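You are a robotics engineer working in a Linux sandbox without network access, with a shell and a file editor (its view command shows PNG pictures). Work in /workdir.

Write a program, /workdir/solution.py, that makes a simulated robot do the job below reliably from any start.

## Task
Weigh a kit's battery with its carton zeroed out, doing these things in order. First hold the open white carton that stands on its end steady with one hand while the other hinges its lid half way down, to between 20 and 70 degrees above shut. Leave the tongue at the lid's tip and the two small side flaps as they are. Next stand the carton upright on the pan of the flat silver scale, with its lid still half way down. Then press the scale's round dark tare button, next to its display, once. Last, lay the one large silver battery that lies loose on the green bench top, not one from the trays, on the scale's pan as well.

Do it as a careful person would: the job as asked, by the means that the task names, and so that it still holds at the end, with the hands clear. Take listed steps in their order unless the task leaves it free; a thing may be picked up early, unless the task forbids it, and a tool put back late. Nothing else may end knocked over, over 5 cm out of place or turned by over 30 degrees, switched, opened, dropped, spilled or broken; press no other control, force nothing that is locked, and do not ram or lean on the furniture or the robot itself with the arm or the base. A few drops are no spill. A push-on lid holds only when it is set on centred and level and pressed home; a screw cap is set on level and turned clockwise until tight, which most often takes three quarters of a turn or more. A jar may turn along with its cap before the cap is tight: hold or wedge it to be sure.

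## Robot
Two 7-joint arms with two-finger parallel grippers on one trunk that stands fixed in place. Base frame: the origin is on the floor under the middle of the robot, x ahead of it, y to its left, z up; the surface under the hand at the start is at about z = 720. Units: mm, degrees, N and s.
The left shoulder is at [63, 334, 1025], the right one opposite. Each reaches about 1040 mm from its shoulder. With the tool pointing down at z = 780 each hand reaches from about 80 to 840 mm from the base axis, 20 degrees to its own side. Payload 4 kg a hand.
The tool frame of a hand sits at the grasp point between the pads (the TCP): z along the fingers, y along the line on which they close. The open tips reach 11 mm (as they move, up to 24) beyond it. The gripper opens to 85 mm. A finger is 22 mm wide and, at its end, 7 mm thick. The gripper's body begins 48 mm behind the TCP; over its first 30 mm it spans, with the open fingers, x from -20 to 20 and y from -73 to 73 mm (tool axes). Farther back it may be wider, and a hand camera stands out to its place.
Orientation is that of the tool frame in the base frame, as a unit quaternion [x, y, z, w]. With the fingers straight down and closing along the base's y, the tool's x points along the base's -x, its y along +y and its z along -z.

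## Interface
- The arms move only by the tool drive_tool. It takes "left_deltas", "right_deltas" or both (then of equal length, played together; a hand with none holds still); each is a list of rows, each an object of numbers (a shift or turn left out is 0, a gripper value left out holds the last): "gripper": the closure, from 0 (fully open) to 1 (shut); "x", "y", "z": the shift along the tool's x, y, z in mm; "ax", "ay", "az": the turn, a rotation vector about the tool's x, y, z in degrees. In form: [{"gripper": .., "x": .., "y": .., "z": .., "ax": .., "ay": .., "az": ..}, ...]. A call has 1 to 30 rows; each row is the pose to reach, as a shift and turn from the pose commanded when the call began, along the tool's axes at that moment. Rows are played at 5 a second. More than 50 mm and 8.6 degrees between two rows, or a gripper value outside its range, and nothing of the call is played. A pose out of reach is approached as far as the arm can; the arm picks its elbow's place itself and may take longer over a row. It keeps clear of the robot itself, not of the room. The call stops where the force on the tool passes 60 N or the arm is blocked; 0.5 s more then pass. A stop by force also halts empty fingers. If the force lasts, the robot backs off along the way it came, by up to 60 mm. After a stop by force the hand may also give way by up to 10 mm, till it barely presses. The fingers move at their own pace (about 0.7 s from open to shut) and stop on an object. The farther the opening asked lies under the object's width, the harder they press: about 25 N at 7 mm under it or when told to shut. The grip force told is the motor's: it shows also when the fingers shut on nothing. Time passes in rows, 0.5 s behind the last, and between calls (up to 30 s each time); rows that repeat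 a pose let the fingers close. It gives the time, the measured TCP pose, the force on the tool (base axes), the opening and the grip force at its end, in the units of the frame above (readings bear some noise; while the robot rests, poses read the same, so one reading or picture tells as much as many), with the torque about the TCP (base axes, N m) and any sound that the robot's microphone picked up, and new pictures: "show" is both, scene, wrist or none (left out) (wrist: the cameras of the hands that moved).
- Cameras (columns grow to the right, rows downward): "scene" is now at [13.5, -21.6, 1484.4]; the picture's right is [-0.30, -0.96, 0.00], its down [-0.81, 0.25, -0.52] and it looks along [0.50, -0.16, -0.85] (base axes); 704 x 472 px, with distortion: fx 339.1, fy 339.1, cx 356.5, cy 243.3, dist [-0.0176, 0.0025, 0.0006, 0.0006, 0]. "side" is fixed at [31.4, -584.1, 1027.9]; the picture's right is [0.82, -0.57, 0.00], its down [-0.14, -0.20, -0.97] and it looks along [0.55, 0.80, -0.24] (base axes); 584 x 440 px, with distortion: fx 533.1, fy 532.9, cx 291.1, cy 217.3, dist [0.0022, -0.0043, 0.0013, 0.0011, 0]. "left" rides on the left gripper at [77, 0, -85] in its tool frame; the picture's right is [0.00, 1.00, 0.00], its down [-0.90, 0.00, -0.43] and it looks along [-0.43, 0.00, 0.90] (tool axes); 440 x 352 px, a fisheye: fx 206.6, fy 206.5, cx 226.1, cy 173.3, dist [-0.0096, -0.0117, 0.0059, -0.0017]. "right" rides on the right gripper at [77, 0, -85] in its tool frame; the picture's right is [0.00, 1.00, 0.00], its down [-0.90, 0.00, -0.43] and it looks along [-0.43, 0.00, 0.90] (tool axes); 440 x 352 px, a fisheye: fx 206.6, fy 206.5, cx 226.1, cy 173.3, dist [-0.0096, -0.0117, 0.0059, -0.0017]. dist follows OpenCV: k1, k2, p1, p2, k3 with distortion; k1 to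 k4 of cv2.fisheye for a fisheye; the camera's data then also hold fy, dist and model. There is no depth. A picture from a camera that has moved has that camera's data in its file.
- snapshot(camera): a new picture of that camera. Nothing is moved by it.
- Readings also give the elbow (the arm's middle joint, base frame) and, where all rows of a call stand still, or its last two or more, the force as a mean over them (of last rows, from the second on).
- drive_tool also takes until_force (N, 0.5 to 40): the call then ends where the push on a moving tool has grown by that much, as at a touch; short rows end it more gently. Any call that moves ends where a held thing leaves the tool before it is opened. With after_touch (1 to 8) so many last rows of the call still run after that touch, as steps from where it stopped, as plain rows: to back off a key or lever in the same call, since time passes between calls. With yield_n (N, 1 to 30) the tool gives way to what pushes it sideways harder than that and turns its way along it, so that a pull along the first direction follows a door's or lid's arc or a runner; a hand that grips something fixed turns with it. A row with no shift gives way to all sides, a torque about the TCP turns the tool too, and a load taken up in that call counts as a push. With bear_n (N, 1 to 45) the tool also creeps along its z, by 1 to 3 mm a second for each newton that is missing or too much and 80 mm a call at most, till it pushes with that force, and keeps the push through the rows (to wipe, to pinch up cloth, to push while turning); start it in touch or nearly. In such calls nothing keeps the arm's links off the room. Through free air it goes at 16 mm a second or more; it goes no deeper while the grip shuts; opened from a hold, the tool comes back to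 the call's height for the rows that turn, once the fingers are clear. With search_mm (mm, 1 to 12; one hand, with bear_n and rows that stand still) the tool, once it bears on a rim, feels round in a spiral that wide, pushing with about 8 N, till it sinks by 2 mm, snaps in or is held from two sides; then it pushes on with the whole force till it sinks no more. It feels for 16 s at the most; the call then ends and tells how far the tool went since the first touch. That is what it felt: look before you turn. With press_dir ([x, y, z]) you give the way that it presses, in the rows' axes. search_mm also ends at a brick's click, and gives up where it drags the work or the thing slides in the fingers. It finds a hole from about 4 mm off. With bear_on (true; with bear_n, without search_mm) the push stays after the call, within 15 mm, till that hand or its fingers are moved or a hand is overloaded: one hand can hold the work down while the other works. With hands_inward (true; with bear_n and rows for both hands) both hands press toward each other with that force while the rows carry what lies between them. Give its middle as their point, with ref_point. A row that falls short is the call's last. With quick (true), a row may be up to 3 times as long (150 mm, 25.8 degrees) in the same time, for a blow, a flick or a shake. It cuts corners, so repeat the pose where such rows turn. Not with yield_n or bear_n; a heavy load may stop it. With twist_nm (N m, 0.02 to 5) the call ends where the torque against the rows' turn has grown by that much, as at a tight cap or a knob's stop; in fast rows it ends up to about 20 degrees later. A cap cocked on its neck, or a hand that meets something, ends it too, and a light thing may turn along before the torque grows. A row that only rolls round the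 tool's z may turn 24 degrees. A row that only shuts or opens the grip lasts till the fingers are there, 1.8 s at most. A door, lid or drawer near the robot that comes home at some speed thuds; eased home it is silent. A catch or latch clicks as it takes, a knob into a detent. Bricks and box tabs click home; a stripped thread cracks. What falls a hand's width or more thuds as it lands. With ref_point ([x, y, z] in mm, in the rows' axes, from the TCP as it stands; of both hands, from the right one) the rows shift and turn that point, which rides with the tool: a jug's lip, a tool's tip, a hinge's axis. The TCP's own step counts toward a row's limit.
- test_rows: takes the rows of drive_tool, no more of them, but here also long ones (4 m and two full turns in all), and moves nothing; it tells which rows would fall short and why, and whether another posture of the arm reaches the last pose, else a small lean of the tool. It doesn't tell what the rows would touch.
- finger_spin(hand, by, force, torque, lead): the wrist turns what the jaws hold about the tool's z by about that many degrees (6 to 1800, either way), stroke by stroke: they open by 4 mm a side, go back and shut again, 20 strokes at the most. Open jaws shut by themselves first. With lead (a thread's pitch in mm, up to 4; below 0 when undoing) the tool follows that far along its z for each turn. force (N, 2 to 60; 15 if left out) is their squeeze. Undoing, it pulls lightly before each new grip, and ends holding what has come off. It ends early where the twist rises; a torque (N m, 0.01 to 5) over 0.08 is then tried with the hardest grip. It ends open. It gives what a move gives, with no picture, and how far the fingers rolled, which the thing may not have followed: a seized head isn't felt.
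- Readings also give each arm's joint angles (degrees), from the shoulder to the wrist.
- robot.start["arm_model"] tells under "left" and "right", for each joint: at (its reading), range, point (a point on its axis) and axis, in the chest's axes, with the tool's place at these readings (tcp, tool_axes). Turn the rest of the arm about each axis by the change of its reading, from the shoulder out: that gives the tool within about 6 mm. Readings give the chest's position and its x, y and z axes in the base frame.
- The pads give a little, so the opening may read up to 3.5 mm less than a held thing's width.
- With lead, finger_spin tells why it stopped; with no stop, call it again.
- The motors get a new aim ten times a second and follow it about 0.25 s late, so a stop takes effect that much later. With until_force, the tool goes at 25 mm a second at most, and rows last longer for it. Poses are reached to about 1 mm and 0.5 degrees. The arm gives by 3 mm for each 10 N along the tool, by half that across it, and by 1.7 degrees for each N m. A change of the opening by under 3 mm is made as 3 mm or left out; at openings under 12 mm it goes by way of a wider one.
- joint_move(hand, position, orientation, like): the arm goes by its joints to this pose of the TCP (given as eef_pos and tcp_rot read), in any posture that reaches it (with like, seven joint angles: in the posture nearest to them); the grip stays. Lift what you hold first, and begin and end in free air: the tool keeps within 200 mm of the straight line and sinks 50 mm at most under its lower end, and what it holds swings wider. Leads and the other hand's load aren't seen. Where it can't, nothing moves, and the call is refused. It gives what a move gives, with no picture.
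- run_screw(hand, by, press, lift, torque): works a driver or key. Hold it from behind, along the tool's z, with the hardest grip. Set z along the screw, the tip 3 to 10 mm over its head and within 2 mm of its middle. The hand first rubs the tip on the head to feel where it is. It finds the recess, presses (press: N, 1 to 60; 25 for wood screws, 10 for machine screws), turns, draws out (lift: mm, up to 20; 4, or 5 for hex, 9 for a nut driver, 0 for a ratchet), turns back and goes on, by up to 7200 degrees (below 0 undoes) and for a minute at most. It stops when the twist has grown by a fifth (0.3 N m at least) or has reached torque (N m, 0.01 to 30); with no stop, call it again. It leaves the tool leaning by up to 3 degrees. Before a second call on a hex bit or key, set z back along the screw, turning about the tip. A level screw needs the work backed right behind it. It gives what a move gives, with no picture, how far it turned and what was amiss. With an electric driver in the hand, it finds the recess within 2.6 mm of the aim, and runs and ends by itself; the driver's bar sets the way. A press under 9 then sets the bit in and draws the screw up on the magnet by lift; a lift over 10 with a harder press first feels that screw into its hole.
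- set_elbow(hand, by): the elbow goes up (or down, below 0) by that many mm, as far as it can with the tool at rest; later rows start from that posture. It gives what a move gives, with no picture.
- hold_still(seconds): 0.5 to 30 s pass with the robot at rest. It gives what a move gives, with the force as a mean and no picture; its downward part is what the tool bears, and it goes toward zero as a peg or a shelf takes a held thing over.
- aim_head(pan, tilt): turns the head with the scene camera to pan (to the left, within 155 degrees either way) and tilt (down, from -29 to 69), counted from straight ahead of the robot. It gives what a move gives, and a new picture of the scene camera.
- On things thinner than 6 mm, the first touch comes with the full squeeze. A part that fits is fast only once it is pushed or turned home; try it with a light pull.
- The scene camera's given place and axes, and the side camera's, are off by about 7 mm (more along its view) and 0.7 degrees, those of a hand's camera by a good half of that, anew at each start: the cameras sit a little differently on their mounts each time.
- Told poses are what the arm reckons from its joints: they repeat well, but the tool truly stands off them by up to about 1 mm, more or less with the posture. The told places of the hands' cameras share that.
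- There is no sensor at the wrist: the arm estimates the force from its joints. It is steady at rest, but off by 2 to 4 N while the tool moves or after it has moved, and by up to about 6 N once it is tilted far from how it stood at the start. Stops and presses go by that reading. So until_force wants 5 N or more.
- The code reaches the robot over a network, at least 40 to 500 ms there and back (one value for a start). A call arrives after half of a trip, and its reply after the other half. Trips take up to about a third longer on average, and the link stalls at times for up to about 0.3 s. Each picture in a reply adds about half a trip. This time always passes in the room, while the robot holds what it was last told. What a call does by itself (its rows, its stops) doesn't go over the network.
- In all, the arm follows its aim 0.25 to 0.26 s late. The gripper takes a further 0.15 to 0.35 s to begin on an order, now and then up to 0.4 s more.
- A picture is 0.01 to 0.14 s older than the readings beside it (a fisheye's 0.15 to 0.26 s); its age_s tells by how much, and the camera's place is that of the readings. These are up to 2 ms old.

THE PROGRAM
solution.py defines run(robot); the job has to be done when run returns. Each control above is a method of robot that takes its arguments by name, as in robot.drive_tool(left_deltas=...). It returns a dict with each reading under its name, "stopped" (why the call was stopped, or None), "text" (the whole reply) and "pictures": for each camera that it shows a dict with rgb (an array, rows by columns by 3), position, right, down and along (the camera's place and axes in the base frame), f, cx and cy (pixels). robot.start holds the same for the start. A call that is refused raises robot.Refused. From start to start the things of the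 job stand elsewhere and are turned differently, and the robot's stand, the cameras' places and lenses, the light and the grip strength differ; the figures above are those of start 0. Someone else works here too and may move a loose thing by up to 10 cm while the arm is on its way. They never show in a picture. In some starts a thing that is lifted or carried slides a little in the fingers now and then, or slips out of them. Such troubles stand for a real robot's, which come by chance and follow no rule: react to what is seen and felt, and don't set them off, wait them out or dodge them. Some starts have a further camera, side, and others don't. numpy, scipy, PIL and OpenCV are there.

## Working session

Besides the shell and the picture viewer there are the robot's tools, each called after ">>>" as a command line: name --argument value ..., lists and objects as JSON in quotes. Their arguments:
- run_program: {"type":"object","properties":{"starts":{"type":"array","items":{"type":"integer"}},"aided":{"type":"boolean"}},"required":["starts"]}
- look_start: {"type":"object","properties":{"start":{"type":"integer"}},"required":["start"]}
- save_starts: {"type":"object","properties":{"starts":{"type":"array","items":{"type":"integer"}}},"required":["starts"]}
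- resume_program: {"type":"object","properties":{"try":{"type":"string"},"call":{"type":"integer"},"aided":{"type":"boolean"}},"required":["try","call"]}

Start 0 reads:
time_s: 0.0
left_eef_pos: [510.7, 359.1, 1021.7]
left_tcp_rot: [0.001, 1.0, -0.001, 0.0]
left_ft_force: [0.0, 0.0, 0.0]
left_ft_torque: [0.0, 0.0, 0.0]
left_opening: 85.3
left_grasp_force: 0.0
left_joint angles: [36.2, 30.1, 64.7, 86.7, -27.4, 80.6, -149.9]
left_elbow: [239.9, 209.9, 1385.9]
right_eef_pos: [524.4, -143.9, 969.6]
right_tcp_rot: [-0.001, 1.0, 0.0, 0.001]
right_ft_force: [0.0, 0.0, 0.0]
right_ft_torque: [0.0, 0.0, 0.0]
right_opening: 85.3
right_grasp_force: 0.0
right_joint angles: [-0.9, 34.8, -38.8, 80.6, 22.1, 72.2, 140.4]
right_elbow: [297.1, -339.9, 1372.6]
chest position: [0.2, 0.0, 1024.7]
chest axes: [[1.0, 0.0004, 0.0], [-0.0004, 1.0, 0.0], [0.0, 0.0, 1.0]]
head pan, tilt: [-17.3, 58.3]
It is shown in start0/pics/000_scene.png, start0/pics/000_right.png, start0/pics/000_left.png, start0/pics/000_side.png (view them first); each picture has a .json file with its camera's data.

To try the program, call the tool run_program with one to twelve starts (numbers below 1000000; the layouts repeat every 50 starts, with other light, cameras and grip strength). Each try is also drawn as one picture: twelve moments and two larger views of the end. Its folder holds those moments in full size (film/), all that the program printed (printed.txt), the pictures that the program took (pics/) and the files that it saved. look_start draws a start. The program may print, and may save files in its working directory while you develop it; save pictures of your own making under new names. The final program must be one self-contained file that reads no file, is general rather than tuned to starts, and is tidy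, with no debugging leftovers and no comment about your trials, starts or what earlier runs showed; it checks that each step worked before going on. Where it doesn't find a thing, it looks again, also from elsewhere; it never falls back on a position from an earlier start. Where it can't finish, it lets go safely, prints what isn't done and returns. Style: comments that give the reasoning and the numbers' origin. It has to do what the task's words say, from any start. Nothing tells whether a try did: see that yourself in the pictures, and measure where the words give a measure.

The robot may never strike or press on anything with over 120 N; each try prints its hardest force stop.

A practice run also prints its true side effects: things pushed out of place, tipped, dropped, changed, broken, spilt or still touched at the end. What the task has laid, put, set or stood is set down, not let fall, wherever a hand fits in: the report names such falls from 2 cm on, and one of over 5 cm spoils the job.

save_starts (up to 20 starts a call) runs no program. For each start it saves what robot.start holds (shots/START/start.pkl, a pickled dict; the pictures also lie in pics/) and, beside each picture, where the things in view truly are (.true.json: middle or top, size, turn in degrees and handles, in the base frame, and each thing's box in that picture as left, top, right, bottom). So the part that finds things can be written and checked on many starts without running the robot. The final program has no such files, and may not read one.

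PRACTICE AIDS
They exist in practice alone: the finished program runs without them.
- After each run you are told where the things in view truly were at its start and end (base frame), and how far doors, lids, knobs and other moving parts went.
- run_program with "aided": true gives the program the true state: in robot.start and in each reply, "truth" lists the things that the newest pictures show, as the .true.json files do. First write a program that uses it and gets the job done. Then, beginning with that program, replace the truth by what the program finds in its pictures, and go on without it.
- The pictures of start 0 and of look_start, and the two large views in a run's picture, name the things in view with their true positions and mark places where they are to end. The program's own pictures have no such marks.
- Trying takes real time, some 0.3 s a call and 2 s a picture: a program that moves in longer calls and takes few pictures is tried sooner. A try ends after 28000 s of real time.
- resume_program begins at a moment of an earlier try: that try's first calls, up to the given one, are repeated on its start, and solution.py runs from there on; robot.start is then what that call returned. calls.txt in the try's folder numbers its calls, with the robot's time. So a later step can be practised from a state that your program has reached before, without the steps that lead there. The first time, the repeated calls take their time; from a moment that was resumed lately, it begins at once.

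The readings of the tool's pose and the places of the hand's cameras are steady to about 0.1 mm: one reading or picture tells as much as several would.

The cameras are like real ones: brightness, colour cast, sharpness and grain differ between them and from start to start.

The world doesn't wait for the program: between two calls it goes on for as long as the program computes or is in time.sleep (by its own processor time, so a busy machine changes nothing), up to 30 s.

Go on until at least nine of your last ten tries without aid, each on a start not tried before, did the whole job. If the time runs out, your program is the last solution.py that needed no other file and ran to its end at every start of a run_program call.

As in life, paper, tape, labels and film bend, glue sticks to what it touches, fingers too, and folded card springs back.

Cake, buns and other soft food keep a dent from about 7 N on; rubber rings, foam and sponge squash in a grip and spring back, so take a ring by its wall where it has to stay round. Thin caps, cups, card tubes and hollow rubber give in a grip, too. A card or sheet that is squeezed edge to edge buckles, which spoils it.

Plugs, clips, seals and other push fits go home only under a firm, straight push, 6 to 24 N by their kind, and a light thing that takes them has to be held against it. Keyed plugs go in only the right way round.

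```bash
cd /workdir; ls -laR . | head -50; nproc; free -g; python3 -c "import cv2, scipy, numpy, PIL; print(cv2.__version__, scipy.__version__, numpy.__version__, PIL.__version__)"; python3 --version
```

```text
.:
total 16
drwxr-xr-x  4 agent agent 4096 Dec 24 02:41 .
drwxr-xr-x 22 root  root  4096 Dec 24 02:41 ..
drwxr-xr-x  2 agent agent 4096 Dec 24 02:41 pics
drwxr-xr-x  3 agent agent 4096 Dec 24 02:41 start0

./pics:
total 8
drwxr-xr-x 2 agent agent 4096 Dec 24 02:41 .
drwxr-xr-x 4 agent agent 4096 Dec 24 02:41 ..

./start0:
total 12
drwxr-xr-x 3 agent agent 4096 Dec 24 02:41 .
drwxr-xr-x 4 agent agent 4096 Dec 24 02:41 ..
drwxr-xr-x 2 agent agent 4096 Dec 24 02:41 pics

./start0/pics:
total 1228
drwxr-xr-x 2 agent agent   4096 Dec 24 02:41 .
drwxr-xr-x 3 agent agent   4096 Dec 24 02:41 ..
-rw-r--r-- 1 agent agent    273 Jan  1  1970 000_left.json
-rw-r--r-- 1 agent agent 218924 Jan  1  1970 000_left.png
-rw-r--r-- 1 agent agent    272 Jan  1  1970 000_right.json
-rw-r--r-- 1 agent agent 210299 Jan  1  1970 000_right.png
-rw-r--r-- 1 agent agent    274 Jan  1  1970 000_scene.json
-rw-r--r-- 1 agent agent 421457 Jan  1  1970 000_scene.png
-rw-r--r-- 1 agent agent    274 Jan  1  1970 000_side.json
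-rw-r--r-- 1 agent agent 375673 Jan  1  1970 000_side.png
2
               total        used        free      shared  buff/cache   available
Mem:               3           0           3           0           0           3
Swap:              0           0           0
4.12.0 1.16.1 2.3.5 12.3.0
Python 3.13.15
```

View /workdir/start0/pics/000_scene.png

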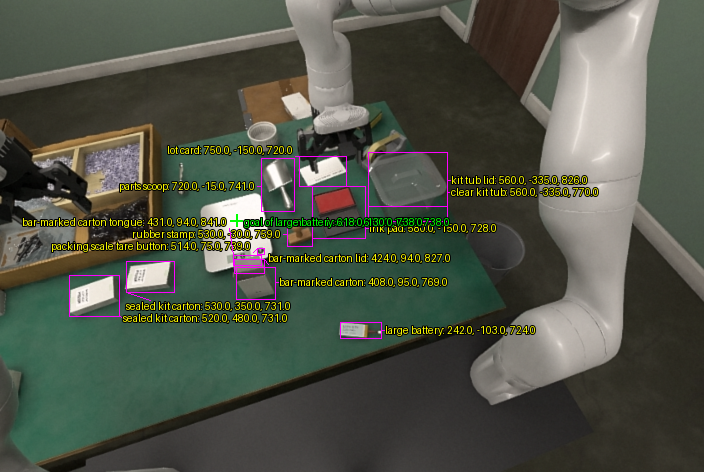

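View /workdir/start0/pics/000_right.png

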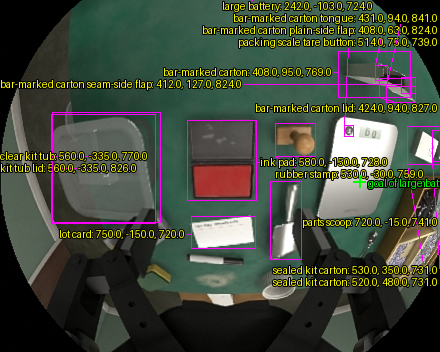

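View /workdir/start0/pics/000_left.png

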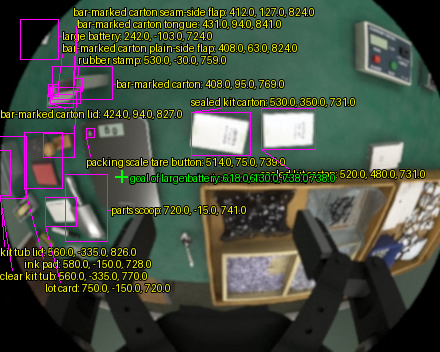

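View /workdir/start0/pics/000_side.png

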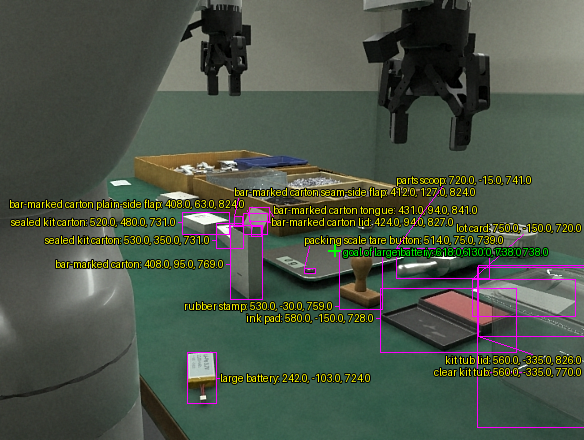

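>>> save_starts --starts '[0,1,2,3,4,5,6,7,8,9,10,11,12,13,14,15,16,17,18,19]'

```text
shots/0: start.pkl, pics/000_scene.true.json, pics/000_right.true.json, pics/000_left.true.json, pics/000_side.true.json
shots/1: start.pkl, pics/000_scene.true.json, pics/000_right.true.json, pics/000_left.true.json, pics/000_side.true.json
shots/2: start.pkl, pics/000_scene.true.json, pics/000_right.true.json, pics/000_left.true.json, pics/000_side.true.json
shots/3: start.pkl, pics/000_scene.true.json, pics/000_right.true.json, pics/000_left.true.json, pics/000_side.true.json
shots/4: start.pkl, pics/000_scene.true.json, pics/000_right.true.json, pics/000_left.true.json, pics/000_side.true.json
shots/5: start.pkl, pics/000_scene.true.json, pics/000_right.true.json, pics/000_left.true.json, pics/000_side.true.json
shots/6: start.pkl, pics/000_scene.true.json, pics/000_right.true.json, pics/000_left.true.json, pics/000_side.true.json
shots/7: start.pkl, pics/000_scene.true.json, pics/000_right.true.json, pics/000_left.true.json, pics/000_side.true.json
shots/8: start.pkl, pics/000_scene.true.json, pics/000_right.true.json, pics/000_left.true.json, pics/000_side.true.json
shots/9: start.pkl, pics/000_scene.true.json, pics/000_right.true.json, pics/000_left.true.json, pics/000_side.true.json
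shots/10: start.pkl, pics/000_scene.true.json, pics/000_right.true.json, pics/000_left.true.json, pics/000_side.true.json
shots/11: start.pkl, pics/000_scene.true.json, pics/000_right.true.json, pics/000_left.true.json, pics/000_side.true.json
shots/12: start.pkl, pics/000_scene.true.json, pics/000_right.true.json, pics/000_left.true.json, pics/000_side.true.json
shots/13: start.pkl, pics/000_scene.true.json, pics/000_right.true.json, pics/000_left.true.json, pics/000_side.true.json
shots/14: start.pkl, pics/000_scene.true.json, pics/000_right.true.json, pics/000_left.true.json, pics/000_side.true.json
shots/15: start.pkl, pics/000_scene.true.json, pics/000_right.true.json, pics/000_left.true.json, pics/000_side.true.json
shots/16: start.pkl, pics/000_scene.true.json, pics/000_right.true.json, pics/000_left.true.json, pics/000_side.true.json
shots/17: start.pkl, pics/000_scene.true.json, pics/000_right.true.json, pics/000_left.true.json, pics/000_side.true.json
shots/18: start.pkl, pics/000_scene.true.json, pics/000_right.true.json, pics/000_left.true.json, pics/000_side.true.json
shots/19: start.pkl, pics/000_scene.true.json, pics/000_right.true.json, pics/000_left.true.json, pics/000_side.true.json
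```

```bash
cd /workdir; cat start0/pics/*.json; ls -R shots | head -40
```

```text
{"position": [433.1, 359.8, 1105.3], "right": [0.0008, 1.0, -0.0012], "down": [0.9031, -0.0002, 0.4294], "along": [0.4294, -0.0014, -0.9031], "f": 206.6, "cx": 226.1, "cy": 173.3, "fy": 206.5, "dist": [-0.0096, -0.0117, 0.0059, -0.0017], "model": "fisheye", "age_s": 0.213}{"position": [446.3, -145.1, 1054.0], "right": [-0.0014, 1.0, 0.0008], "down": [0.9026, 0.0009, 0.4306], "along": [0.4306, 0.0014, -0.9026], "f": 206.6, "cx": 226.1, "cy": 173.3, "fy": 206.5, "dist": [-0.0096, -0.0117, 0.0059, -0.0017], "model": "fisheye", "age_s": 0.171}{"position": [13.5, -21.6, 1484.4], "right": [-0.2964, -0.9551, 0.0], "down": [-0.8129, 0.2523, -0.5249], "along": [0.5014, -0.1556, -0.8511], "f": 339.1, "cx": 356.5, "cy": 243.3, "fy": 339.1, "dist": [-0.0176, 0.0025, 0.0006, 0.0006, 0], "model": "radial", "age_s": 0.091}{"position": [31.4, -584.1, 1027.9], "right": [0.8245, -0.5659, 0.0], "down": [-0.1356, -0.1976, -0.9709], "along": [0.5494, 0.8004, -0.2397], "f": 533.1, "cx": 291.1, "cy": 217.3, "fy": 532.9, "dist": [0.0022, -0.0043, 0.0013, 0.0011, 0], "model": "radial", "age_s": 0.122}shots:
0
1
10
11
12
13
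14
15
16
17
18
19
2
3
4
5
6
7
8
9

shots/0:
pics
start.pkl

shots/0/pics:
000_left.json
000_left.png
000_left.true.json
000_right.json
000_right.png
000_right.true.json
000_scene.json
000_scene.png
000_scene.true.json
000_side.json
000_side.png
000_side.true.json
```

```bash
cd /workdir; cat shots/0/pics/000_scene.true.json; echo; python3 -c "
import pickle
d=pickle.load(open('shots/0/start.pkl','rb'))
for k,v in d.items():
    if k=='pictures':
        for c,p in v.items(): print(c,{a:(b if a!='rgb' else b.shape) for a,b in p.items()})
    else: print(k,v)
"
```

```text
{"time_s": 0.0, "things": [{"name": "bar-marked carton", "centre": [408.0, 95.0, 769.0], "size": [62.0, 22.0, 98.0], "yaw": -93.0, "tilt": 0, "foot_top_z": [720.0, 818.0], "box": [236, 267, 275, 299]}, {"name": "bar-marked carton lid", "centre": [424.0, 94.0, 827.0], "handles": [[428.0, 94.0, 835.0]], "moves": "turns", "axis": [0.06, 1.0, 0.0], "pivot": [419.0, 95.0, 818.0], "now": 118.0, "shut_open": [0.0, 150.0], "box": [234, 259, 264, 273]}, {"name": "packing scale pan", "top": [618.0, 130.0, 738.0], "size": [146.0, 140.0], "yaw": -90.0}, {"name": "packing scale tare button", "centre": [514.0, 75.0, 739.0], "handles": [[514.0, 75.0, 741.0]], "moves": "slides", "axis": [0.0, 0.0, -1.0], "now": -0.0, "shut_open": [0.0, 2.0], "box": [257, 248, 264, 254]}, {"name": "large battery", "centre": [242.0, -103.0, 724.0], "size": [94.0, 29.0, 9.0], "yaw": -113.0, "tilt": 0, "foot_top_z": [720.0, 729.0], "box": [340, 322, 381, 338]}, {"name": "kit tub lid", "centre": [560.0, -335.0, 826.0], "size": [176.0, 162.0, 18.0], "yaw": 90.0, "tilt": 0, "foot_top_z": [817.0, 835.0], "handles": [[560.0, -335.0, 833.0]], "box": [368, 152, 447, 206]}, {"name": "rubber stamp", "centre": [530.0, -30.0, 759.0], "size": [62.0,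 32.0, 78.0], "yaw": 95.0, "tilt": 0, "foot_top_z": [720.0, 798.0], "handles": [[530.0, -30.0, 781.0]], "box": [287, 219, 312, 246]}, {"name": "ink pad", "centre": [580.0, -150.0, 728.0], "size": [110.0, 144.0, 16.0], "yaw": 90.0, "tilt": 0, "foot_top_z": [720.0, 736.0], "box": [312, 186, 365, 238]}, {"name": "bar-marked carton plain-side flap", "centre": [408.0, 63.0, 824.0], "handles": [[408.0, 62.0, 828.0]], "moves": "turns", "axis": [1.0, -0.06, 0.0], "pivot": [408.0, 64.0, 817.0], "now": 100.0, "shut_open": [0.0, 120.0]}, {"name": "clear kit tub", "centre": [560.0, -335.0, 770.0], "size": [176.0, 162.0, 100.0], "yaw": 90.0, "tilt": 0, "foot_top_z": [720.0, 820.0], "box": [368, 152, 447, 221]}, {"name": "bar-marked carton tongue", "centre": [431.0, 94.0, 841.0], "handles": [[432.0, 94.0, 844.0]], "moves": "turns", "axis": [0.06, 1.0, 0.0], "pivot": [428.0, 94.0, 835.0], "now": 106.0, "shut_open": [18.0, 108.0], "box": [233, 255, 261, 265]}, {"name": "sealed kit carton", "centre": [530.0, 350.0, 731.0], "size": [62.0, 98.0, 22.0], "yaw": 170.0, "tilt": 0, "foot_top_z": [720.0, 742.0], "box": [126, 261, 174, 292]}, {"name": "sealed kit carton", "centre": [520.0, 480.0, 731.0], "size": [62.0, 98.0, 22.0], "yaw": -175.0, "tilt": 0, "foot_top_z": [720.0, 742.0], "box": [69, 275, 119, 316]}, {"name": "bar-marked carton seam-side flap", "centre": [412.0, 127.0, 824.0], "handles": [[412.0, 128.0, 828.0]], "moves": "turns", "axis": [-1.0, 0.06, 0.0], "pivot": [412.0, 126.0, 817.0], "now": 100.0, "shut_open": [0.0, 120.0]}, {"name": "parts scoop", "centre": [720.0, -15.0, 741.0], "size": [219.0, 75.0, 41.0], "yaw": -175.0, "tilt": 0, "foot_top_z": [720.0, 761.0], "handles": [[655.0, -22.0, 745.0]], "box": [261, 158, 294, 211]}, {"name": "lot card", "centre": [750.0, -150.0, 720.0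], "size": [127.0, 76.0, 0.0], "yaw": 99.0, "tilt": 0, "foot_top_z": [720.0, 720.0], "box": [299, 156, 346, 186]}]}
stopped None
text time_s: 0.0
left_eef_pos: [510.7, 359.1, 1021.7]
left_tcp_rot: [0.001, 1.0, -0.001, 0.0]
left_ft_force: [0.0, 0.0, 0.0]
left_ft_torque: [0.0, 0.0, 0.0]
left_opening: 85.3
left_grasp_force: 0.0
left_joint angles: [36.2, 30.1, 64.7, 86.7, -27.4, 80.6, -149.9]
left_elbow: [239.9, 209.9, 1385.9]
right_eef_pos: [524.4, -143.9, 969.6]
right_tcp_rot: [-0.001, 1.0, 0.0, 0.001]
right_ft_force: [0.0, 0.0, 0.0]
right_ft_torque: [0.0, 0.0, 0.0]
right_opening: 85.3
right_grasp_force: 0.0
right_joint angles: [-0.9, 34.8, -38.8, 80.6, 22.1, 72.2, 140.4]
right_elbow: [297.1, -339.9, 1372.6]
chest position: [0.2, 0.0, 1024.7]
chest axes: [[1.0, 0.0004, 0.0], [-0.0004, 1.0, 0.0], [0.0, 0.0, 1.0]]
head pan, tilt: [-17.3, 58.3]
time_s 0.0
left_eef_pos [510.7, 359.1, 1021.7]
left_tcp_rot [0.001, 1.0, -0.001, 0.0]
left_ft_force [0.0, 0.0, 0.0]
left_ft_torque [0.0, 0.0, 0.0]
left_opening 85.3
left_grasp_force 0.0
left_joint angles [36.2, 30.1, 64.7, 86.7, -27.4, 80.6, -149.9]
left_elbow [239.9, 209.9, 1385.9]
right_eef_pos [524.4, -143.9, 969.6]
right_tcp_rot [-0.001, 1.0, 0.0, 0.001]
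right_ft_force [0.0, 0.0, 0.0]
right_ft_torque [0.0, 0.0, 0.0]
right_opening 85.3
right_grasp_force 0.0
right_joint angles [-0.9, 34.8, -38.8, 80.6, 22.1, 72.2, 140.4]
right_elbow [297.1, -339.9, 1372.6]
chest position [0.2, 0.0, 1024.7]
chest axes [[1.0, 0.0004, 0.0], [-0.0004, 1.0, 0.0], [0.0, 0.0, 1.0]]
head pan, tilt [-17.3, 58.3]
scene {'position': array([  13.5,  -21.6, 1484.4]), 'right': array([-0.2964, -0.9551,  0.    ]), 'down': array([-0.8129,  0.2523, -0.5249]), 'along': array([ 0.5014, -0.1556, -0.8511]), 'f': 339.1, 'cx': 356.5, 'cy': 243.3, 'fy': 339.1, 'dist': array([-0.0176,  0.0025,  0.0006,  0.0006,  0.    ]), 'model': 'radial', 'age_s': 0.091, 'rgb': (472, 704, 3)}
right {'position': array([ 446.3, -145.1, 1054. ]), 'right': array([-1.4e-03,  1.0e+00,  8.0e-04]), 'down': array([9.026e-01, 9.000e-04, 4.306e-01]), 'along': array([ 0.4306,  0.0014, -0.9026]), 'f': 206.6, 'cx': 226.1, 'cy': 173.3, 'fy': 206.5, 'dist': array([-0.0096, -0.0117,  0.0059, -0.0017]), 'model': 'fisheye', 'age_s': 0.171, 'rgb': (352, 440, 3)}
left {'position': array([ 433.1,  359.8, 1105.3]), 'right': array([ 8.0e-04,  1.0e+00, -1.2e-03]), 'down': array([ 9.031e-01, -2.000e-04,  4.294e-01]), 'along': array([ 0.4294, -0.0014, -0.9031]), 'f': 206.6, 'cx': 226.1, 'cy': 173.3, 'fy': 206.5, 'dist': array([-0.0096, -0.0117,  0.0059, -0.0017]), 'model': 'fisheye', 'age_s': 0.213, 'rgb': (352, 440, 3)}
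side {'position': array([  31.4, -584.1, 1027.9]), 'right': array([ 0.8245, -0.5659,  0.    ]), 'down': array([-0.1356, -0.1976, -0.9709]), 'along': array([ 0.5494,  0.8004, -0.2397]), 'f': 533.1, 'cx': 291.1, 'cy': 217.3, 'fy': 532.9, 'dist': array([ 0.0022, -0.0043,  0.0013,  0.0011,  0.    ]), 'model': 'radial', 'age_s': 0.122, 'rgb': (440, 584, 3)}
arm_model {'left': {'at': [36.16, 30.12, 64.65, 86.72, -27.43, 80.56, -149.88], 'range': [[-175.0, 175.0], [-126.0, 126.0], [-175.0, 175.0], [2.0, 145.0], [-175.0, 175.0], [-117.0, 117.0], [-175.0, 175.0]], 'point': [[60.0, 330.0, -128.4], [63.2, 334.3, 0.0], [152.2, 277.2, 182.0], [239.8, 209.8, 361.1], [420.2, 307.5, 323.8], [510.8, 359.6, 306.3], [510.8, 359.2, 138.9]], 'axis': [[0.0, 0.0, -1.0], [0.59, 0.8074, 0.0], [0.4051, -0.296, 0.865], [-0.3786, 0.8069, 0.4535], [0.854, 0.4934, -0.1649], [-0.5004, 0.8658, -0.0011], [-0.0002, -0.0013, -1.0]], 'slides': [False, False, False, False, False, False, False], 'tcp': [510.8, 359.0, -3.2], 'tool_axes': [[-1.0, 0.0016, 0.0002], [0.0016, 1.0, -0.0014], [-0.0002, -0.0013, -1.0]]}, 'right': {'at': [-0.9, 34.79, -38.82, 80.61, 22.08, 72.21, 140.43], 'range': [[-175.0, 175.0], [-126.0, 126.0], [-175.0, 175.0], [2.0, 145.0], [-175.0, 175.0], [-117.0, 117.0], [-175.0, 175.0]], 'point': [[60.0, -330.0, -128.4], [59.9, -335.4, 0.0], [179.8, -343.6, 172.8], [296.6, -340.5, 347.8], [446.4, -209.0, 286.6], [524.1, -144.6, 254.4], [524.1, -144.3, 86.9]], 'axis': [[0.0, 0.0, 1.0], [0.0158, 0.9999, 0.0], [-0.5705, 0.009, -0.8213], [-0.5025, 0.7871, 0.3577], [-0.734, -0.607, 0.3046], [-0.6374, 0.7706, -0.0003], [-0.001, -0.0004, 1.0]], 'slides': [False, False, False, False, False, False, False], 'tcp': [524.3, -144.3, -55.1], 'tool_axes': [[-1.0, -0.0005, -0.001], [-0.0005, 1.0, 0.0004], [0.001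, 0.0004, -1.0]]}}
```

>>> save_starts --starts '[20,21,22,23,24,25,26,27,28,29]'

```text
shots/20: start.pkl, pics/000_scene.true.json, pics/000_right.true.json, pics/000_left.true.json, pics/000_side.true.json
shots/21: start.pkl, pics/000_scene.true.json, pics/000_right.true.json, pics/000_left.true.json, pics/000_side.true.json
shots/22: start.pkl, pics/000_scene.true.json, pics/000_right.true.json, pics/000_left.true.json, pics/000_side.true.json
shots/23: start.pkl, pics/000_scene.true.json, pics/000_right.true.json, pics/000_left.true.json, pics/000_side.true.json
shots/24: start.pkl, pics/000_scene.true.json, pics/000_right.true.json, pics/000_left.true.json, pics/000_side.true.json
shots/25: start.pkl, pics/000_scene.true.json, pics/000_right.true.json, pics/000_left.true.json, pics/000_side.true.json
shots/26: start.pkl, pics/000_scene.true.json, pics/000_right.true.json, pics/000_left.true.json, pics/000_side.true.json
shots/27: start.pkl, pics/000_scene.true.json, pics/000_right.true.json, pics/000_left.true.json, pics/000_side.true.json
shots/28: start.pkl, pics/000_scene.true.json, pics/000_right.true.json, pics/000_left.true.json, pics/000_side.true.json
shots/29: start.pkl, pics/000_scene.true.json, pics/000_right.true.json, pics/000_left.true.json, pics/000_side.true.json
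```

```bash
cd /workdir; mkdir -p dev; cat > dev/summ.py <<'E'
import json,glob,pickle,sys,os
import numpy as np
for s in range(50):
    if not os.path.exists(f'shots/{s}'): continue
    T={}
    for f in glob.glob(f'shots/{s}/pics/*.true.json'):
        for t in json.load(open(f))['things']:
            T.setdefault(t['name'],t)
    d=pickle.load(open(f'shots/{s}/start.pkl','rb'))
    def g(n,*k):
        t=T.get(n)
        if t is None: return None
        return [t.get(x) for x in k]
    print(s,'cart',g('bar-marked carton','centre','size','yaw'),'lid',g('bar-marked carton lid','pivot','now'),'tong',g('bar-marked carton tongue','now'),g('bar-marked carton plain-side flap','now'),g('bar-marked carton seam-side flap','now'))
    print('    pan',g('packing scale pan','top','size','yaw'),'btn',g('packing scale tare button','centre'),'bat',g('large battery','centre','size','yaw'))
    print('    L',d['left_eef_pos'],'R',d['right_eef_pos'],'chest',d['chest position'],d['head pan, tilt'],list(d['pictures']), len(T))
E
python3 dev/summ.py
```

```text
0 cart [[408.0, 95.0, 769.0], [62.0, 22.0, 98.0], -93.0] lid [[419.0, 95.0, 818.0], 118.0] tong [106.0] [100.0] [100.0]
    pan [[618.0, 130.0, 738.0], [146.0, 140.0], -90.0] btn [[514.0, 75.0, 739.0]] bat [[242.0, -103.0, 724.0], [94.0, 29.0, 9.0], -113.0]
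    L [510.7, 359.1, 1021.7] R [524.4, -143.9, 969.6] chest [0.2, 0.0, 1024.7] [-17.3, 58.3] ['scene', 'right', 'left', 'side'] 15
1 cart [[401.0, 59.0, 769.0], [62.0, 22.0, 98.0], 65.0] lid [[391.0, 64.0, 818.0], 118.0] tong [106.0] [100.0] [100.0]
    pan [[618.0, 80.0, 738.0], [146.0, 140.0], -90.0] btn [[514.0, 25.0, 739.0]] bat [[341.0, -131.0, 724.0], [94.0, 29.0, 9.0], 171.0]
    L [420.0, 186.7, 1065.6] R [517.4, -165.9, 970.0] chest [0.0, 0.0, 1024.8] [-12.6, 53.0] ['scene', 'right', 'left', 'side'] 16
2 cart [[464.0, 21.0, 769.0], [62.0, 22.0, 98.0], 1.0] lid [[464.0, 32.0, 818.0], 118.0] tong [106.0] [100.0] [100.0]
    pan [[668.0, 180.0, 738.0], [146.0, 140.0], -90.0] btn [[564.0, 125.0, 739.0]] bat [[383.0, -146.0, 724.0], [94.0, 29.0, 9.0], 59.0]
    L [484.5, 246.5, 1057.9] R [513.7, -178.3, 975.8] chest [0.0, 0.0, 1024.7] [-9.8, 49.9] ['scene', 'right', 'left', 'side'] 16
3 cart [[438.0, 10.0, 769.0], [62.0, 22.0, 98.0], -159.0] lid [[442.0, 0.0, 818.0], 118.0] tong [106.0] [100.0] [100.0]
    pan [[618.0, 130.0, 738.0], [146.0, 140.0], -90.0] btn [[514.0, 75.0, 739.0]] bat [[429.0, -215.0, 724.0], [94.0, 29.0, 9.0], -75.0]
    L [501.9, 209.5, 1039.8] R [522.8, -146.0, 1004.2] chest [0.1, 0.1, 1024.9] [15.6, 58.7] ['scene', 'right', 'left', 'side'] 16
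4 cart [[470.0, 4.0, 769.0], [62.0, 22.0, 98.0], 33.0] lid [[464.0, 13.0, 818.0], 118.0] tong [106.0] [100.0] [100.0]
    pan [[668.0, 80.0, 738.0], [146.0, 140.0], -90.0] btn [[564.0, 25.0, 739.0]] bat [[492.0, -115.0, 724.0], [94.0, 29.0, 9.0], -104.0]
    L [481.4, 252.1, 999.0] R [441.6, -126.2, 1075.2] chest [-0.0, 0.1, 1024.8] [-16.3, 47.4] ['scene', 'right', 'left', 'side'] 15
5 cart [[418.0, 7.0, 769.0], [62.0, 22.0, 98.0], 154.0] lid [[413.0, -3.0, 818.0], 118.0] tong [106.0] [100.0] [100.0]
    pan [[668.0, 130.0, 738.0], [146.0, 140.0], -90.0] btn [[564.0, 75.0, 739.0]] bat [[335.0, -121.0, 724.0], [94.0, 29.0, 9.0], 130.0]
    L [508.0, 192.6, 1038.4] R [506.8, -196.4, 1032.2] chest [0.1, -0.1, 1024.8] [2.5, 55.4] ['scene', 'right', 'left', 'side'] 15
6 cart [[399.0, -27.0, 769.0], [62.0, 22.0, 98.0], -14.0] lid [[402.0, -16.0, 818.0], 118.0] tong [106.0] [100.0] [100.0]
    pan [[618.0, 130.0, 738.0], [146.0, 140.0], -90.0] btn [[514.0, 75.0, 739.0]] bat [[436.0, -130.0, 724.0], [94.0, 29.0, 9.0], 11.0]
    L [512.3, 184.4, 986.4] R [504.9, -201.6, 1005.6] chest [0.0, 0.2, 1024.8] [-13.1, 47.5] ['scene', 'right', 'left', 'side'] 16
7 cart [[440.0, 165.0, 769.0], [62.0, 22.0, 98.0], 25.0] lid [[435.0, 175.0, 818.0], 118.0] tong [106.0] [100.0] [100.0]
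    pan [[618.0, 180.0, 738.0], [146.0, 140.0], -90.0] btn [[514.0, 125.0, 739.0]] bat [[275.0, -22.0, 724.0], [94.0, 29.0, 9.0], 14.0]
    L [434.7, 325.6, 1076.2] R [376.0, -16.5, 1033.1] chest [0.1, 0.0, 1024.7] [15.7, 67.5] ['scene', 'right', 'left', 'side'] 14
8 cart [[427.0, 128.0, 769.0], [62.0, 22.0, 98.0], 55.0] lid [[418.0, 134.0, 818.0], 118.0] tong [106.0] [100.0] [100.0]
    pan [[618.0, 180.0, 738.0], [146.0, 140.0], -90.0] btn [[514.0, 125.0, 739.0]] bat [[320.0, 69.0, 724.0], [94.0, 29.0, 9.0], 135.0]
    L [529.6, 382.8, 975.2] R [454.4, -69.5, 1036.5] chest [0.1, -0.1, 1024.8] [8.1, 66.1] ['scene', 'right', 'left', 'side'] 15
9 cart [[488.0, 154.0, 769.0], [62.0, 22.0, 98.0], 128.0] lid [[479.0, 147.0, 818.0], 118.0] tong [106.0] [100.0] [100.0]
    pan [[668.0, 180.0, 738.0], [146.0, 140.0], -90.0] btn [[564.0, 125.0, 739.0]] bat [[366.0, -2.0, 724.0], [94.0, 29.0, 9.0], -29.0]
    L [496.0, 384.0, 1015.0] R [530.4, -118.0, 991.4] chest [0.2, 0.0, 1024.8] [16.1, 57.0] ['scene', 'right', 'left', 'side'] 15
10 cart [[481.0, 58.0, 769.0], [62.0, 22.0, 98.0], 29.0] lid [[476.0, 68.0, 818.0], 118.0] tong [106.0] [100.0] None
    pan [[668.0, 130.0, 738.0], [146.0, 140.0], -90.0] btn [[564.0, 75.0, 739.0]] bat [[414.0, -242.0, 724.0], [94.0, 29.0, 9.0], -72.0]
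    L [457.9, 292.6, 1050.5] R [529.2, -124.0, 977.8] chest [0.0, -0.0, 1024.8] [-0.9, 58.8] ['scene', 'right', 'left', 'side'] 15
11 cart [[479.0, 12.0, 769.0], [62.0, 22.0, 98.0], -65.0] lid [[489.0, 17.0, 818.0], 118.0] tong [106.0] [100.0] [100.0]
    pan [[718.0, 130.0, 738.0], [146.0, 140.0], -90.0] btn [[614.0, 75.0, 739.0]] bat [[357.0, -116.0, 724.0], [94.0, 29.0, 9.0], -35.0]
    L [470.8, 270.8, 1057.8] R [510.7, -186.4, 1009.2] chest [0.0, 0.0, 1024.9] [-18.0, 66.0] ['scene', 'right', 'left', 'side'] 15
12 cart [[402.0, 68.0, 769.0], [62.0, 22.0, 98.0], 12.0] lid [[400.0, 79.0, 818.0], 118.0] tong [106.0] [100.0] [100.0]
    pan [[618.0, 130.0, 738.0], [146.0, 140.0], -90.0] btn [[514.0, 75.0, 739.0]] bat [[413.0, -144.0, 724.0], [94.0, 29.0, 9.0], 170.0]
    L [492.6, 228.4, 973.6] R [515.2, -173.5, 1009.5] chest [-0.0, -0.0, 1024.8] [-7.7, 50.0] ['scene', 'right', 'left', 'side'] 15
13 cart [[370.0, 100.0, 769.0], [62.0, 22.0, 98.0], 90.0] lid [[359.0, 100.0, 818.0], 118.0] tong [106.0] [100.0] [100.0]
    pan [[618.0, 130.0, 738.0], [146.0, 140.0], -90.0] btn [[514.0, 75.0, 739.0]] bat [[424.0, 35.0, 724.0], [94.0, 29.0, 9.0], 109.0]
    L [468.7, 275.0, 1049.8] R [373.0, -47.8, 1039.7] chest [0.1, 0.2, 1024.8] [36.3, 57.5] ['scene', 'right', 'left', 'side'] 15
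14 cart [[381.0, 97.0, 769.0], [62.0, 22.0, 98.0], -144.0] lid [[387.0, 88.0, 818.0], 118.0] tong [106.0] [100.0] [100.0]
    pan [[618.0, 180.0, 738.0], [146.0, 140.0], -90.0] btn [[514.0, 125.0, 739.0]] bat [[222.0, 52.0, 724.0], [94.0, 29.0, 9.0], 121.0]
    L [513.7, 333.0, 981.8] R [537.7, -81.3, 1011.2] chest [-0.0, -0.0, 1025.0] [13.9, 68.8] ['scene', 'right', 'left', 'side'] 15
15 cart [[373.0, 37.0, 769.0], [62.0, 22.0, 98.0], 79.0] lid [[362.0, 39.0, 818.0], 118.0] tong [106.0] [100.0] [100.0]
    pan [[618.0, 130.0, 738.0], [146.0, 140.0], -90.0] btn [[514.0, 75.0, 739.0]] bat [[279.0, -187.0, 724.0], [94.0, 29.0, 9.0], 110.0]
    L [498.8, 215.2, 998.2] R [440.8, -128.0, 1048.5] chest [0.1, -0.1, 1024.8] [13.7, 63.3] ['scene', 'right', 'left', 'side'] 15
16 cart [[360.0, -11.0, 769.0], [62.0, 22.0, 98.0], -162.0] lid [[363.0, -21.0, 818.0], 118.0] tong [106.0] [100.0] [100.0]
    pan [[618.0, 130.0, 738.0], [146.0, 140.0], -90.0] btn [[514.0, 75.0, 739.0]] bat [[420.0, -208.0, 724.0], [94.0, 29.0, 9.0], 112.0]
    L [538.0, 283.1, 983.1] R [518.1, -163.1, 1037.0] chest [-0.1, 0.1, 1024.8] [0.4, 60.0] ['scene', 'right', 'left', 'side'] 15
17 cart [[483.0, 152.0, 769.0], [62.0, 22.0, 98.0], -155.0] lid [[488.0, 142.0, 818.0], 118.0] tong [106.0] [100.0] [100.0]
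    pan [[668.0, 180.0, 738.0], [146.0, 140.0], -90.0] btn [[564.0, 125.0, 739.0]] bat [[328.0, -161.0, 724.0], [94.0, 29.0, 9.0], -109.0]
    L [530.4, 351.9, 1010.1] R [453.4, -77.2, 1075.3] chest [0.0, -0.0, 1024.6] [2.5, 59.9] ['scene', 'right', 'left', 'side'] 15
18 cart [[440.0, 62.0, 769.0], [62.0, 22.0, 98.0], 1.0] lid [[440.0, 73.0, 818.0], 118.0] tong [106.0] [100.0] [100.0]
    pan [[618.0, 80.0, 738.0], [146.0, 140.0], -90.0] btn [[514.0, 25.0, 739.0]] bat [[233.0, -220.0, 724.0], [94.0, 29.0, 9.0], 31.0]
    L [535.1, 316.4, 997.9] R [439.3, -136.7, 1059.8] chest [-0.1, 0.1, 1024.9] [-16.4, 68.8] ['scene', 'right', 'left', 'side'] 15
19 cart [[498.0, 203.0, 769.0], [62.0, 22.0, 98.0], 79.0] lid [[487.0, 205.0, 818.0], 118.0] tong [106.0] [100.0] [100.0]
    pan [[718.0, 230.0, 738.0], [146.0, 140.0], -90.0] btn [[614.0, 175.0, 739.0]] bat [[351.0, -197.0, 724.0], [94.0, 29.0, 9.0], -108.0]
    L [448.0, 308.3, 1071.5] R [456.7, -54.3, 1018.6] chest [0.1, -0.1, 1024.8] [-9.8, 50.7] ['scene', 'right', 'left', 'side'] 14
20 cart [[384.0, 20.0, 769.0], [62.0, 22.0, 98.0], 116.0] lid [[374.0, 15.0, 818.0], 118.0] tong [106.0] [100.0] [100.0]
    pan [[618.0, 130.0, 738.0], [146.0, 140.0], -90.0] btn [[514.0, 75.0, 739.0]] bat [[330.0, -115.0, 724.0], [94.0, 29.0, 9.0], -92.0]
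    L [459.2, 289.9, 1053.1] R [520.5, -155.5, 1019.5] chest [0.0, -0.1, 1024.8] [-3.0, 65.6] ['scene', 'right', 'left', 'side'] 15
21 cart [[366.0, 23.0, 769.0], [62.0, 22.0, 98.0], -130.0] lid [[374.0, 16.0, 818.0], 118.0] tong [106.0] [100.0] [100.0]
    pan [[618.0, 130.0, 738.0], [146.0, 140.0], -90.0] btn [[514.0, 75.0, 739.0]] bat [[273.0, -175.0, 724.0], [94.0, 29.0, 9.0], -111.0]
    L [474.7, 263.6, 999.6] R [514.6, -174.6, 992.1] chest [-0.1, 0.1, 1024.9] [-18.7, 56.9] ['scene', 'right', 'left', 'side'] 15
22 cart [[489.0, 130.0, 769.0], [62.0, 22.0, 98.0], -3.0] lid [[490.0, 141.0, 818.0], 118.0] tong [106.0] [100.0] [100.0]
    pan [[668.0, 180.0, 738.0], [146.0, 140.0], -90.0] btn [[564.0, 125.0, 739.0]] bat [[318.0, 89.0, 724.0], [94.0, 29.0, 9.0], 62.0]
    L [530.3, 443.0, 1031.1] R [451.0, -89.3, 1072.3] chest [0.1, 0.1, 1024.6] [39.7, 53.2] ['scene', 'right', 'left', 'side'] 15
23 cart [[420.0, 109.0, 769.0], [62.0, 22.0, 98.0], 159.0] lid [[416.0, 99.0, 818.0], 118.0] tong [106.0] [100.0] [100.0]
    pan [[618.0, 180.0, 738.0], [146.0, 140.0], -90.0] btn [[514.0, 125.0, 739.0]] bat [[273.0, 10.0, 724.0], [94.0, 29.0, 9.0], 5.0]
    L [518.3, 354.1, 989.1] R [451.8, -85.7, 1027.2] chest [0.0, 0.1, 1024.6] [30.7, 60.9] ['scene', 'right', 'left', 'side'] 15
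24 cart [[514.0, 25.0, 769.0], [62.0, 22.0, 98.0], 71.0] lid [[504.0, 29.0, 818.0], 118.0] tong [106.0] [100.0] [100.0]
    pan [[718.0, 130.0, 738.0], [146.0, 140.0], -90.0] btn [[614.0, 75.0, 739.0]] bat [[386.0, -159.0, 724.0], [94.0, 29.0, 9.0], 98.0]
    L [556.5, 254.9, 969.5] R [497.2, -220.0, 972.6] chest [0.2, -0.0, 1024.9] [17.0, 64.7] ['scene', 'right', 'left', 'side'] 15
25 cart [[454.0, 80.0, 769.0], [62.0, 22.0, 98.0], -15.0] lid [[457.0, 91.0, 818.0], 118.0] tong [106.0] [100.0] [100.0]
    pan [[668.0, 130.0, 738.0], [146.0, 140.0], -90.0] btn [[564.0, 75.0, 739.0]] bat [[396.0, -24.0, 724.0], [94.0, 29.0, 9.0], 116.0]
    L [467.3, 277.8, 1044.3] R [447.8, -103.5, 1034.6] chest [0.1, -0.1, 1024.7] [-14.2, 52.8] ['scene', 'right', 'left', 'side'] 14
26 cart [[403.0, 78.0, 769.0], [62.0, 22.0, 98.0], -138.0] lid [[410.0, 70.0, 818.0], 118.0] tong [106.0] [100.0] [100.0]
    pan [[618.0, 130.0, 738.0], [146.0, 140.0], -90.0] btn [[514.0, 75.0, 739.0]] bat [[237.0, 15.0, 724.0], [94.0, 29.0, 9.0], -2.0]
    L [498.1, 381.0, 1056.7] R [523.0, -147.1, 972.3] chest [0.0, 0.0, 1024.7] [17.5, 63.2] ['scene', 'right', 'left', 'side'] 15
27 cart [[415.0, 145.0, 769.0], [62.0, 22.0, 98.0], 97.0] lid [[404.0, 144.0, 818.0], 118.0] tong [106.0] [100.0] [100.0]
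    pan [[618.0, 180.0, 738.0], [146.0, 140.0], -90.0] btn [[514.0, 125.0, 739.0]] bat [[255.0, -132.0, 724.0], [94.0, 29.0, 9.0], -116.0]
    L [512.1, 461.4, 977.1] R [374.6, -33.0, 1059.2] chest [0.3, -0.1, 1024.7] [-13.9, 55.2] ['scene', 'right', 'left', 'side'] 13
28 cart [[394.0, 46.0, 769.0], [62.0, 22.0, 98.0], 26.0] lid [[389.0, 56.0, 818.0], 118.0] tong [106.0] [100.0] [100.0]
    pan [[618.0, 130.0, 738.0], [146.0, 140.0], -90.0] btn [[514.0, 75.0, 739.0]] bat [[451.0, -163.0, 724.0], [94.0, 29.0, 9.0], 54.0]
    L [538.2, 321.3, 1004.2] R [515.7, -170.4, 1012.2] chest [-0.0, 0.1, 1025.0] [7.9, 47.6] ['scene', 'right', 'left', 'side'] 15
29 cart [[449.0, 39.0, 769.0], [62.0, 22.0, 98.0], -176.0] lid [[450.0, 28.0, 818.0], 118.0] tong [106.0] [100.0] [100.0]
    pan [[668.0, 80.0, 738.0], [146.0, 140.0], -90.0] btn [[564.0, 25.0, 739.0]] bat [[490.0, -76.0, 724.0], [94.0, 29.0, 9.0], -75.0]
    L [482.8, 250.7, 1021.9] R [509.1, -188.6, 1031.4] chest [0.0, -0.0, 1024.8] [-6.7, 48.4] ['scene', 'right', 'left', 'side'] 15
```

```bash
cd /workdir; cat > dev/mont.py <<'E'
import sys,cv2,numpy as np
def mont(files,out,cols,scale=1.0,labels=None):
    ims=[cv2.imread(f) if isinstance(f,str) else f for f in files]
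    ims=[cv2.resize(i,None,fx=scale,fy=scale,interpolation=cv2.INTER_CUBIC if scale>1 else cv2.INTER_AREA) for i in ims]
    h=max(i.shape[0] for i in ims); w=max(i.shape[1] for i in ims)
    rows=(len(ims)+cols-1)//cols
    M=np.zeros((rows*h,cols*w,3),np.uint8)
    for k,i in enumerate(ims):
        if labels: i=i.copy(); cv2.putText(i,str(labels[k]),(4,16),cv2.FONT_HERSHEY_SIMPLEX,0.5,(0,255,255),1)
        M[k//cols*h:k//cols*h+i.shape[0],k%cols*w:k%cols*w+i.shape[1]]=i
    cv2.imwrite(out,M)
if __name__=='__main__':
    mont(sys.argv[4:],sys.argv[1],int(sys.argv[2]),float(sys.argv[3]),labels=[f.split('/')[-1] if 'shots' not in f else f.split('/')[1] for f in sys.argv[4:]])
E
python3 dev/mont.py dev/m.png 2 1 shots/{0,1,2,3,4,5}/pics/000_scene.png; python3 dev/mont.py dev/m2.png 1 2.5 shots/0/pics/000_side.png
```

```text
(no output)
```

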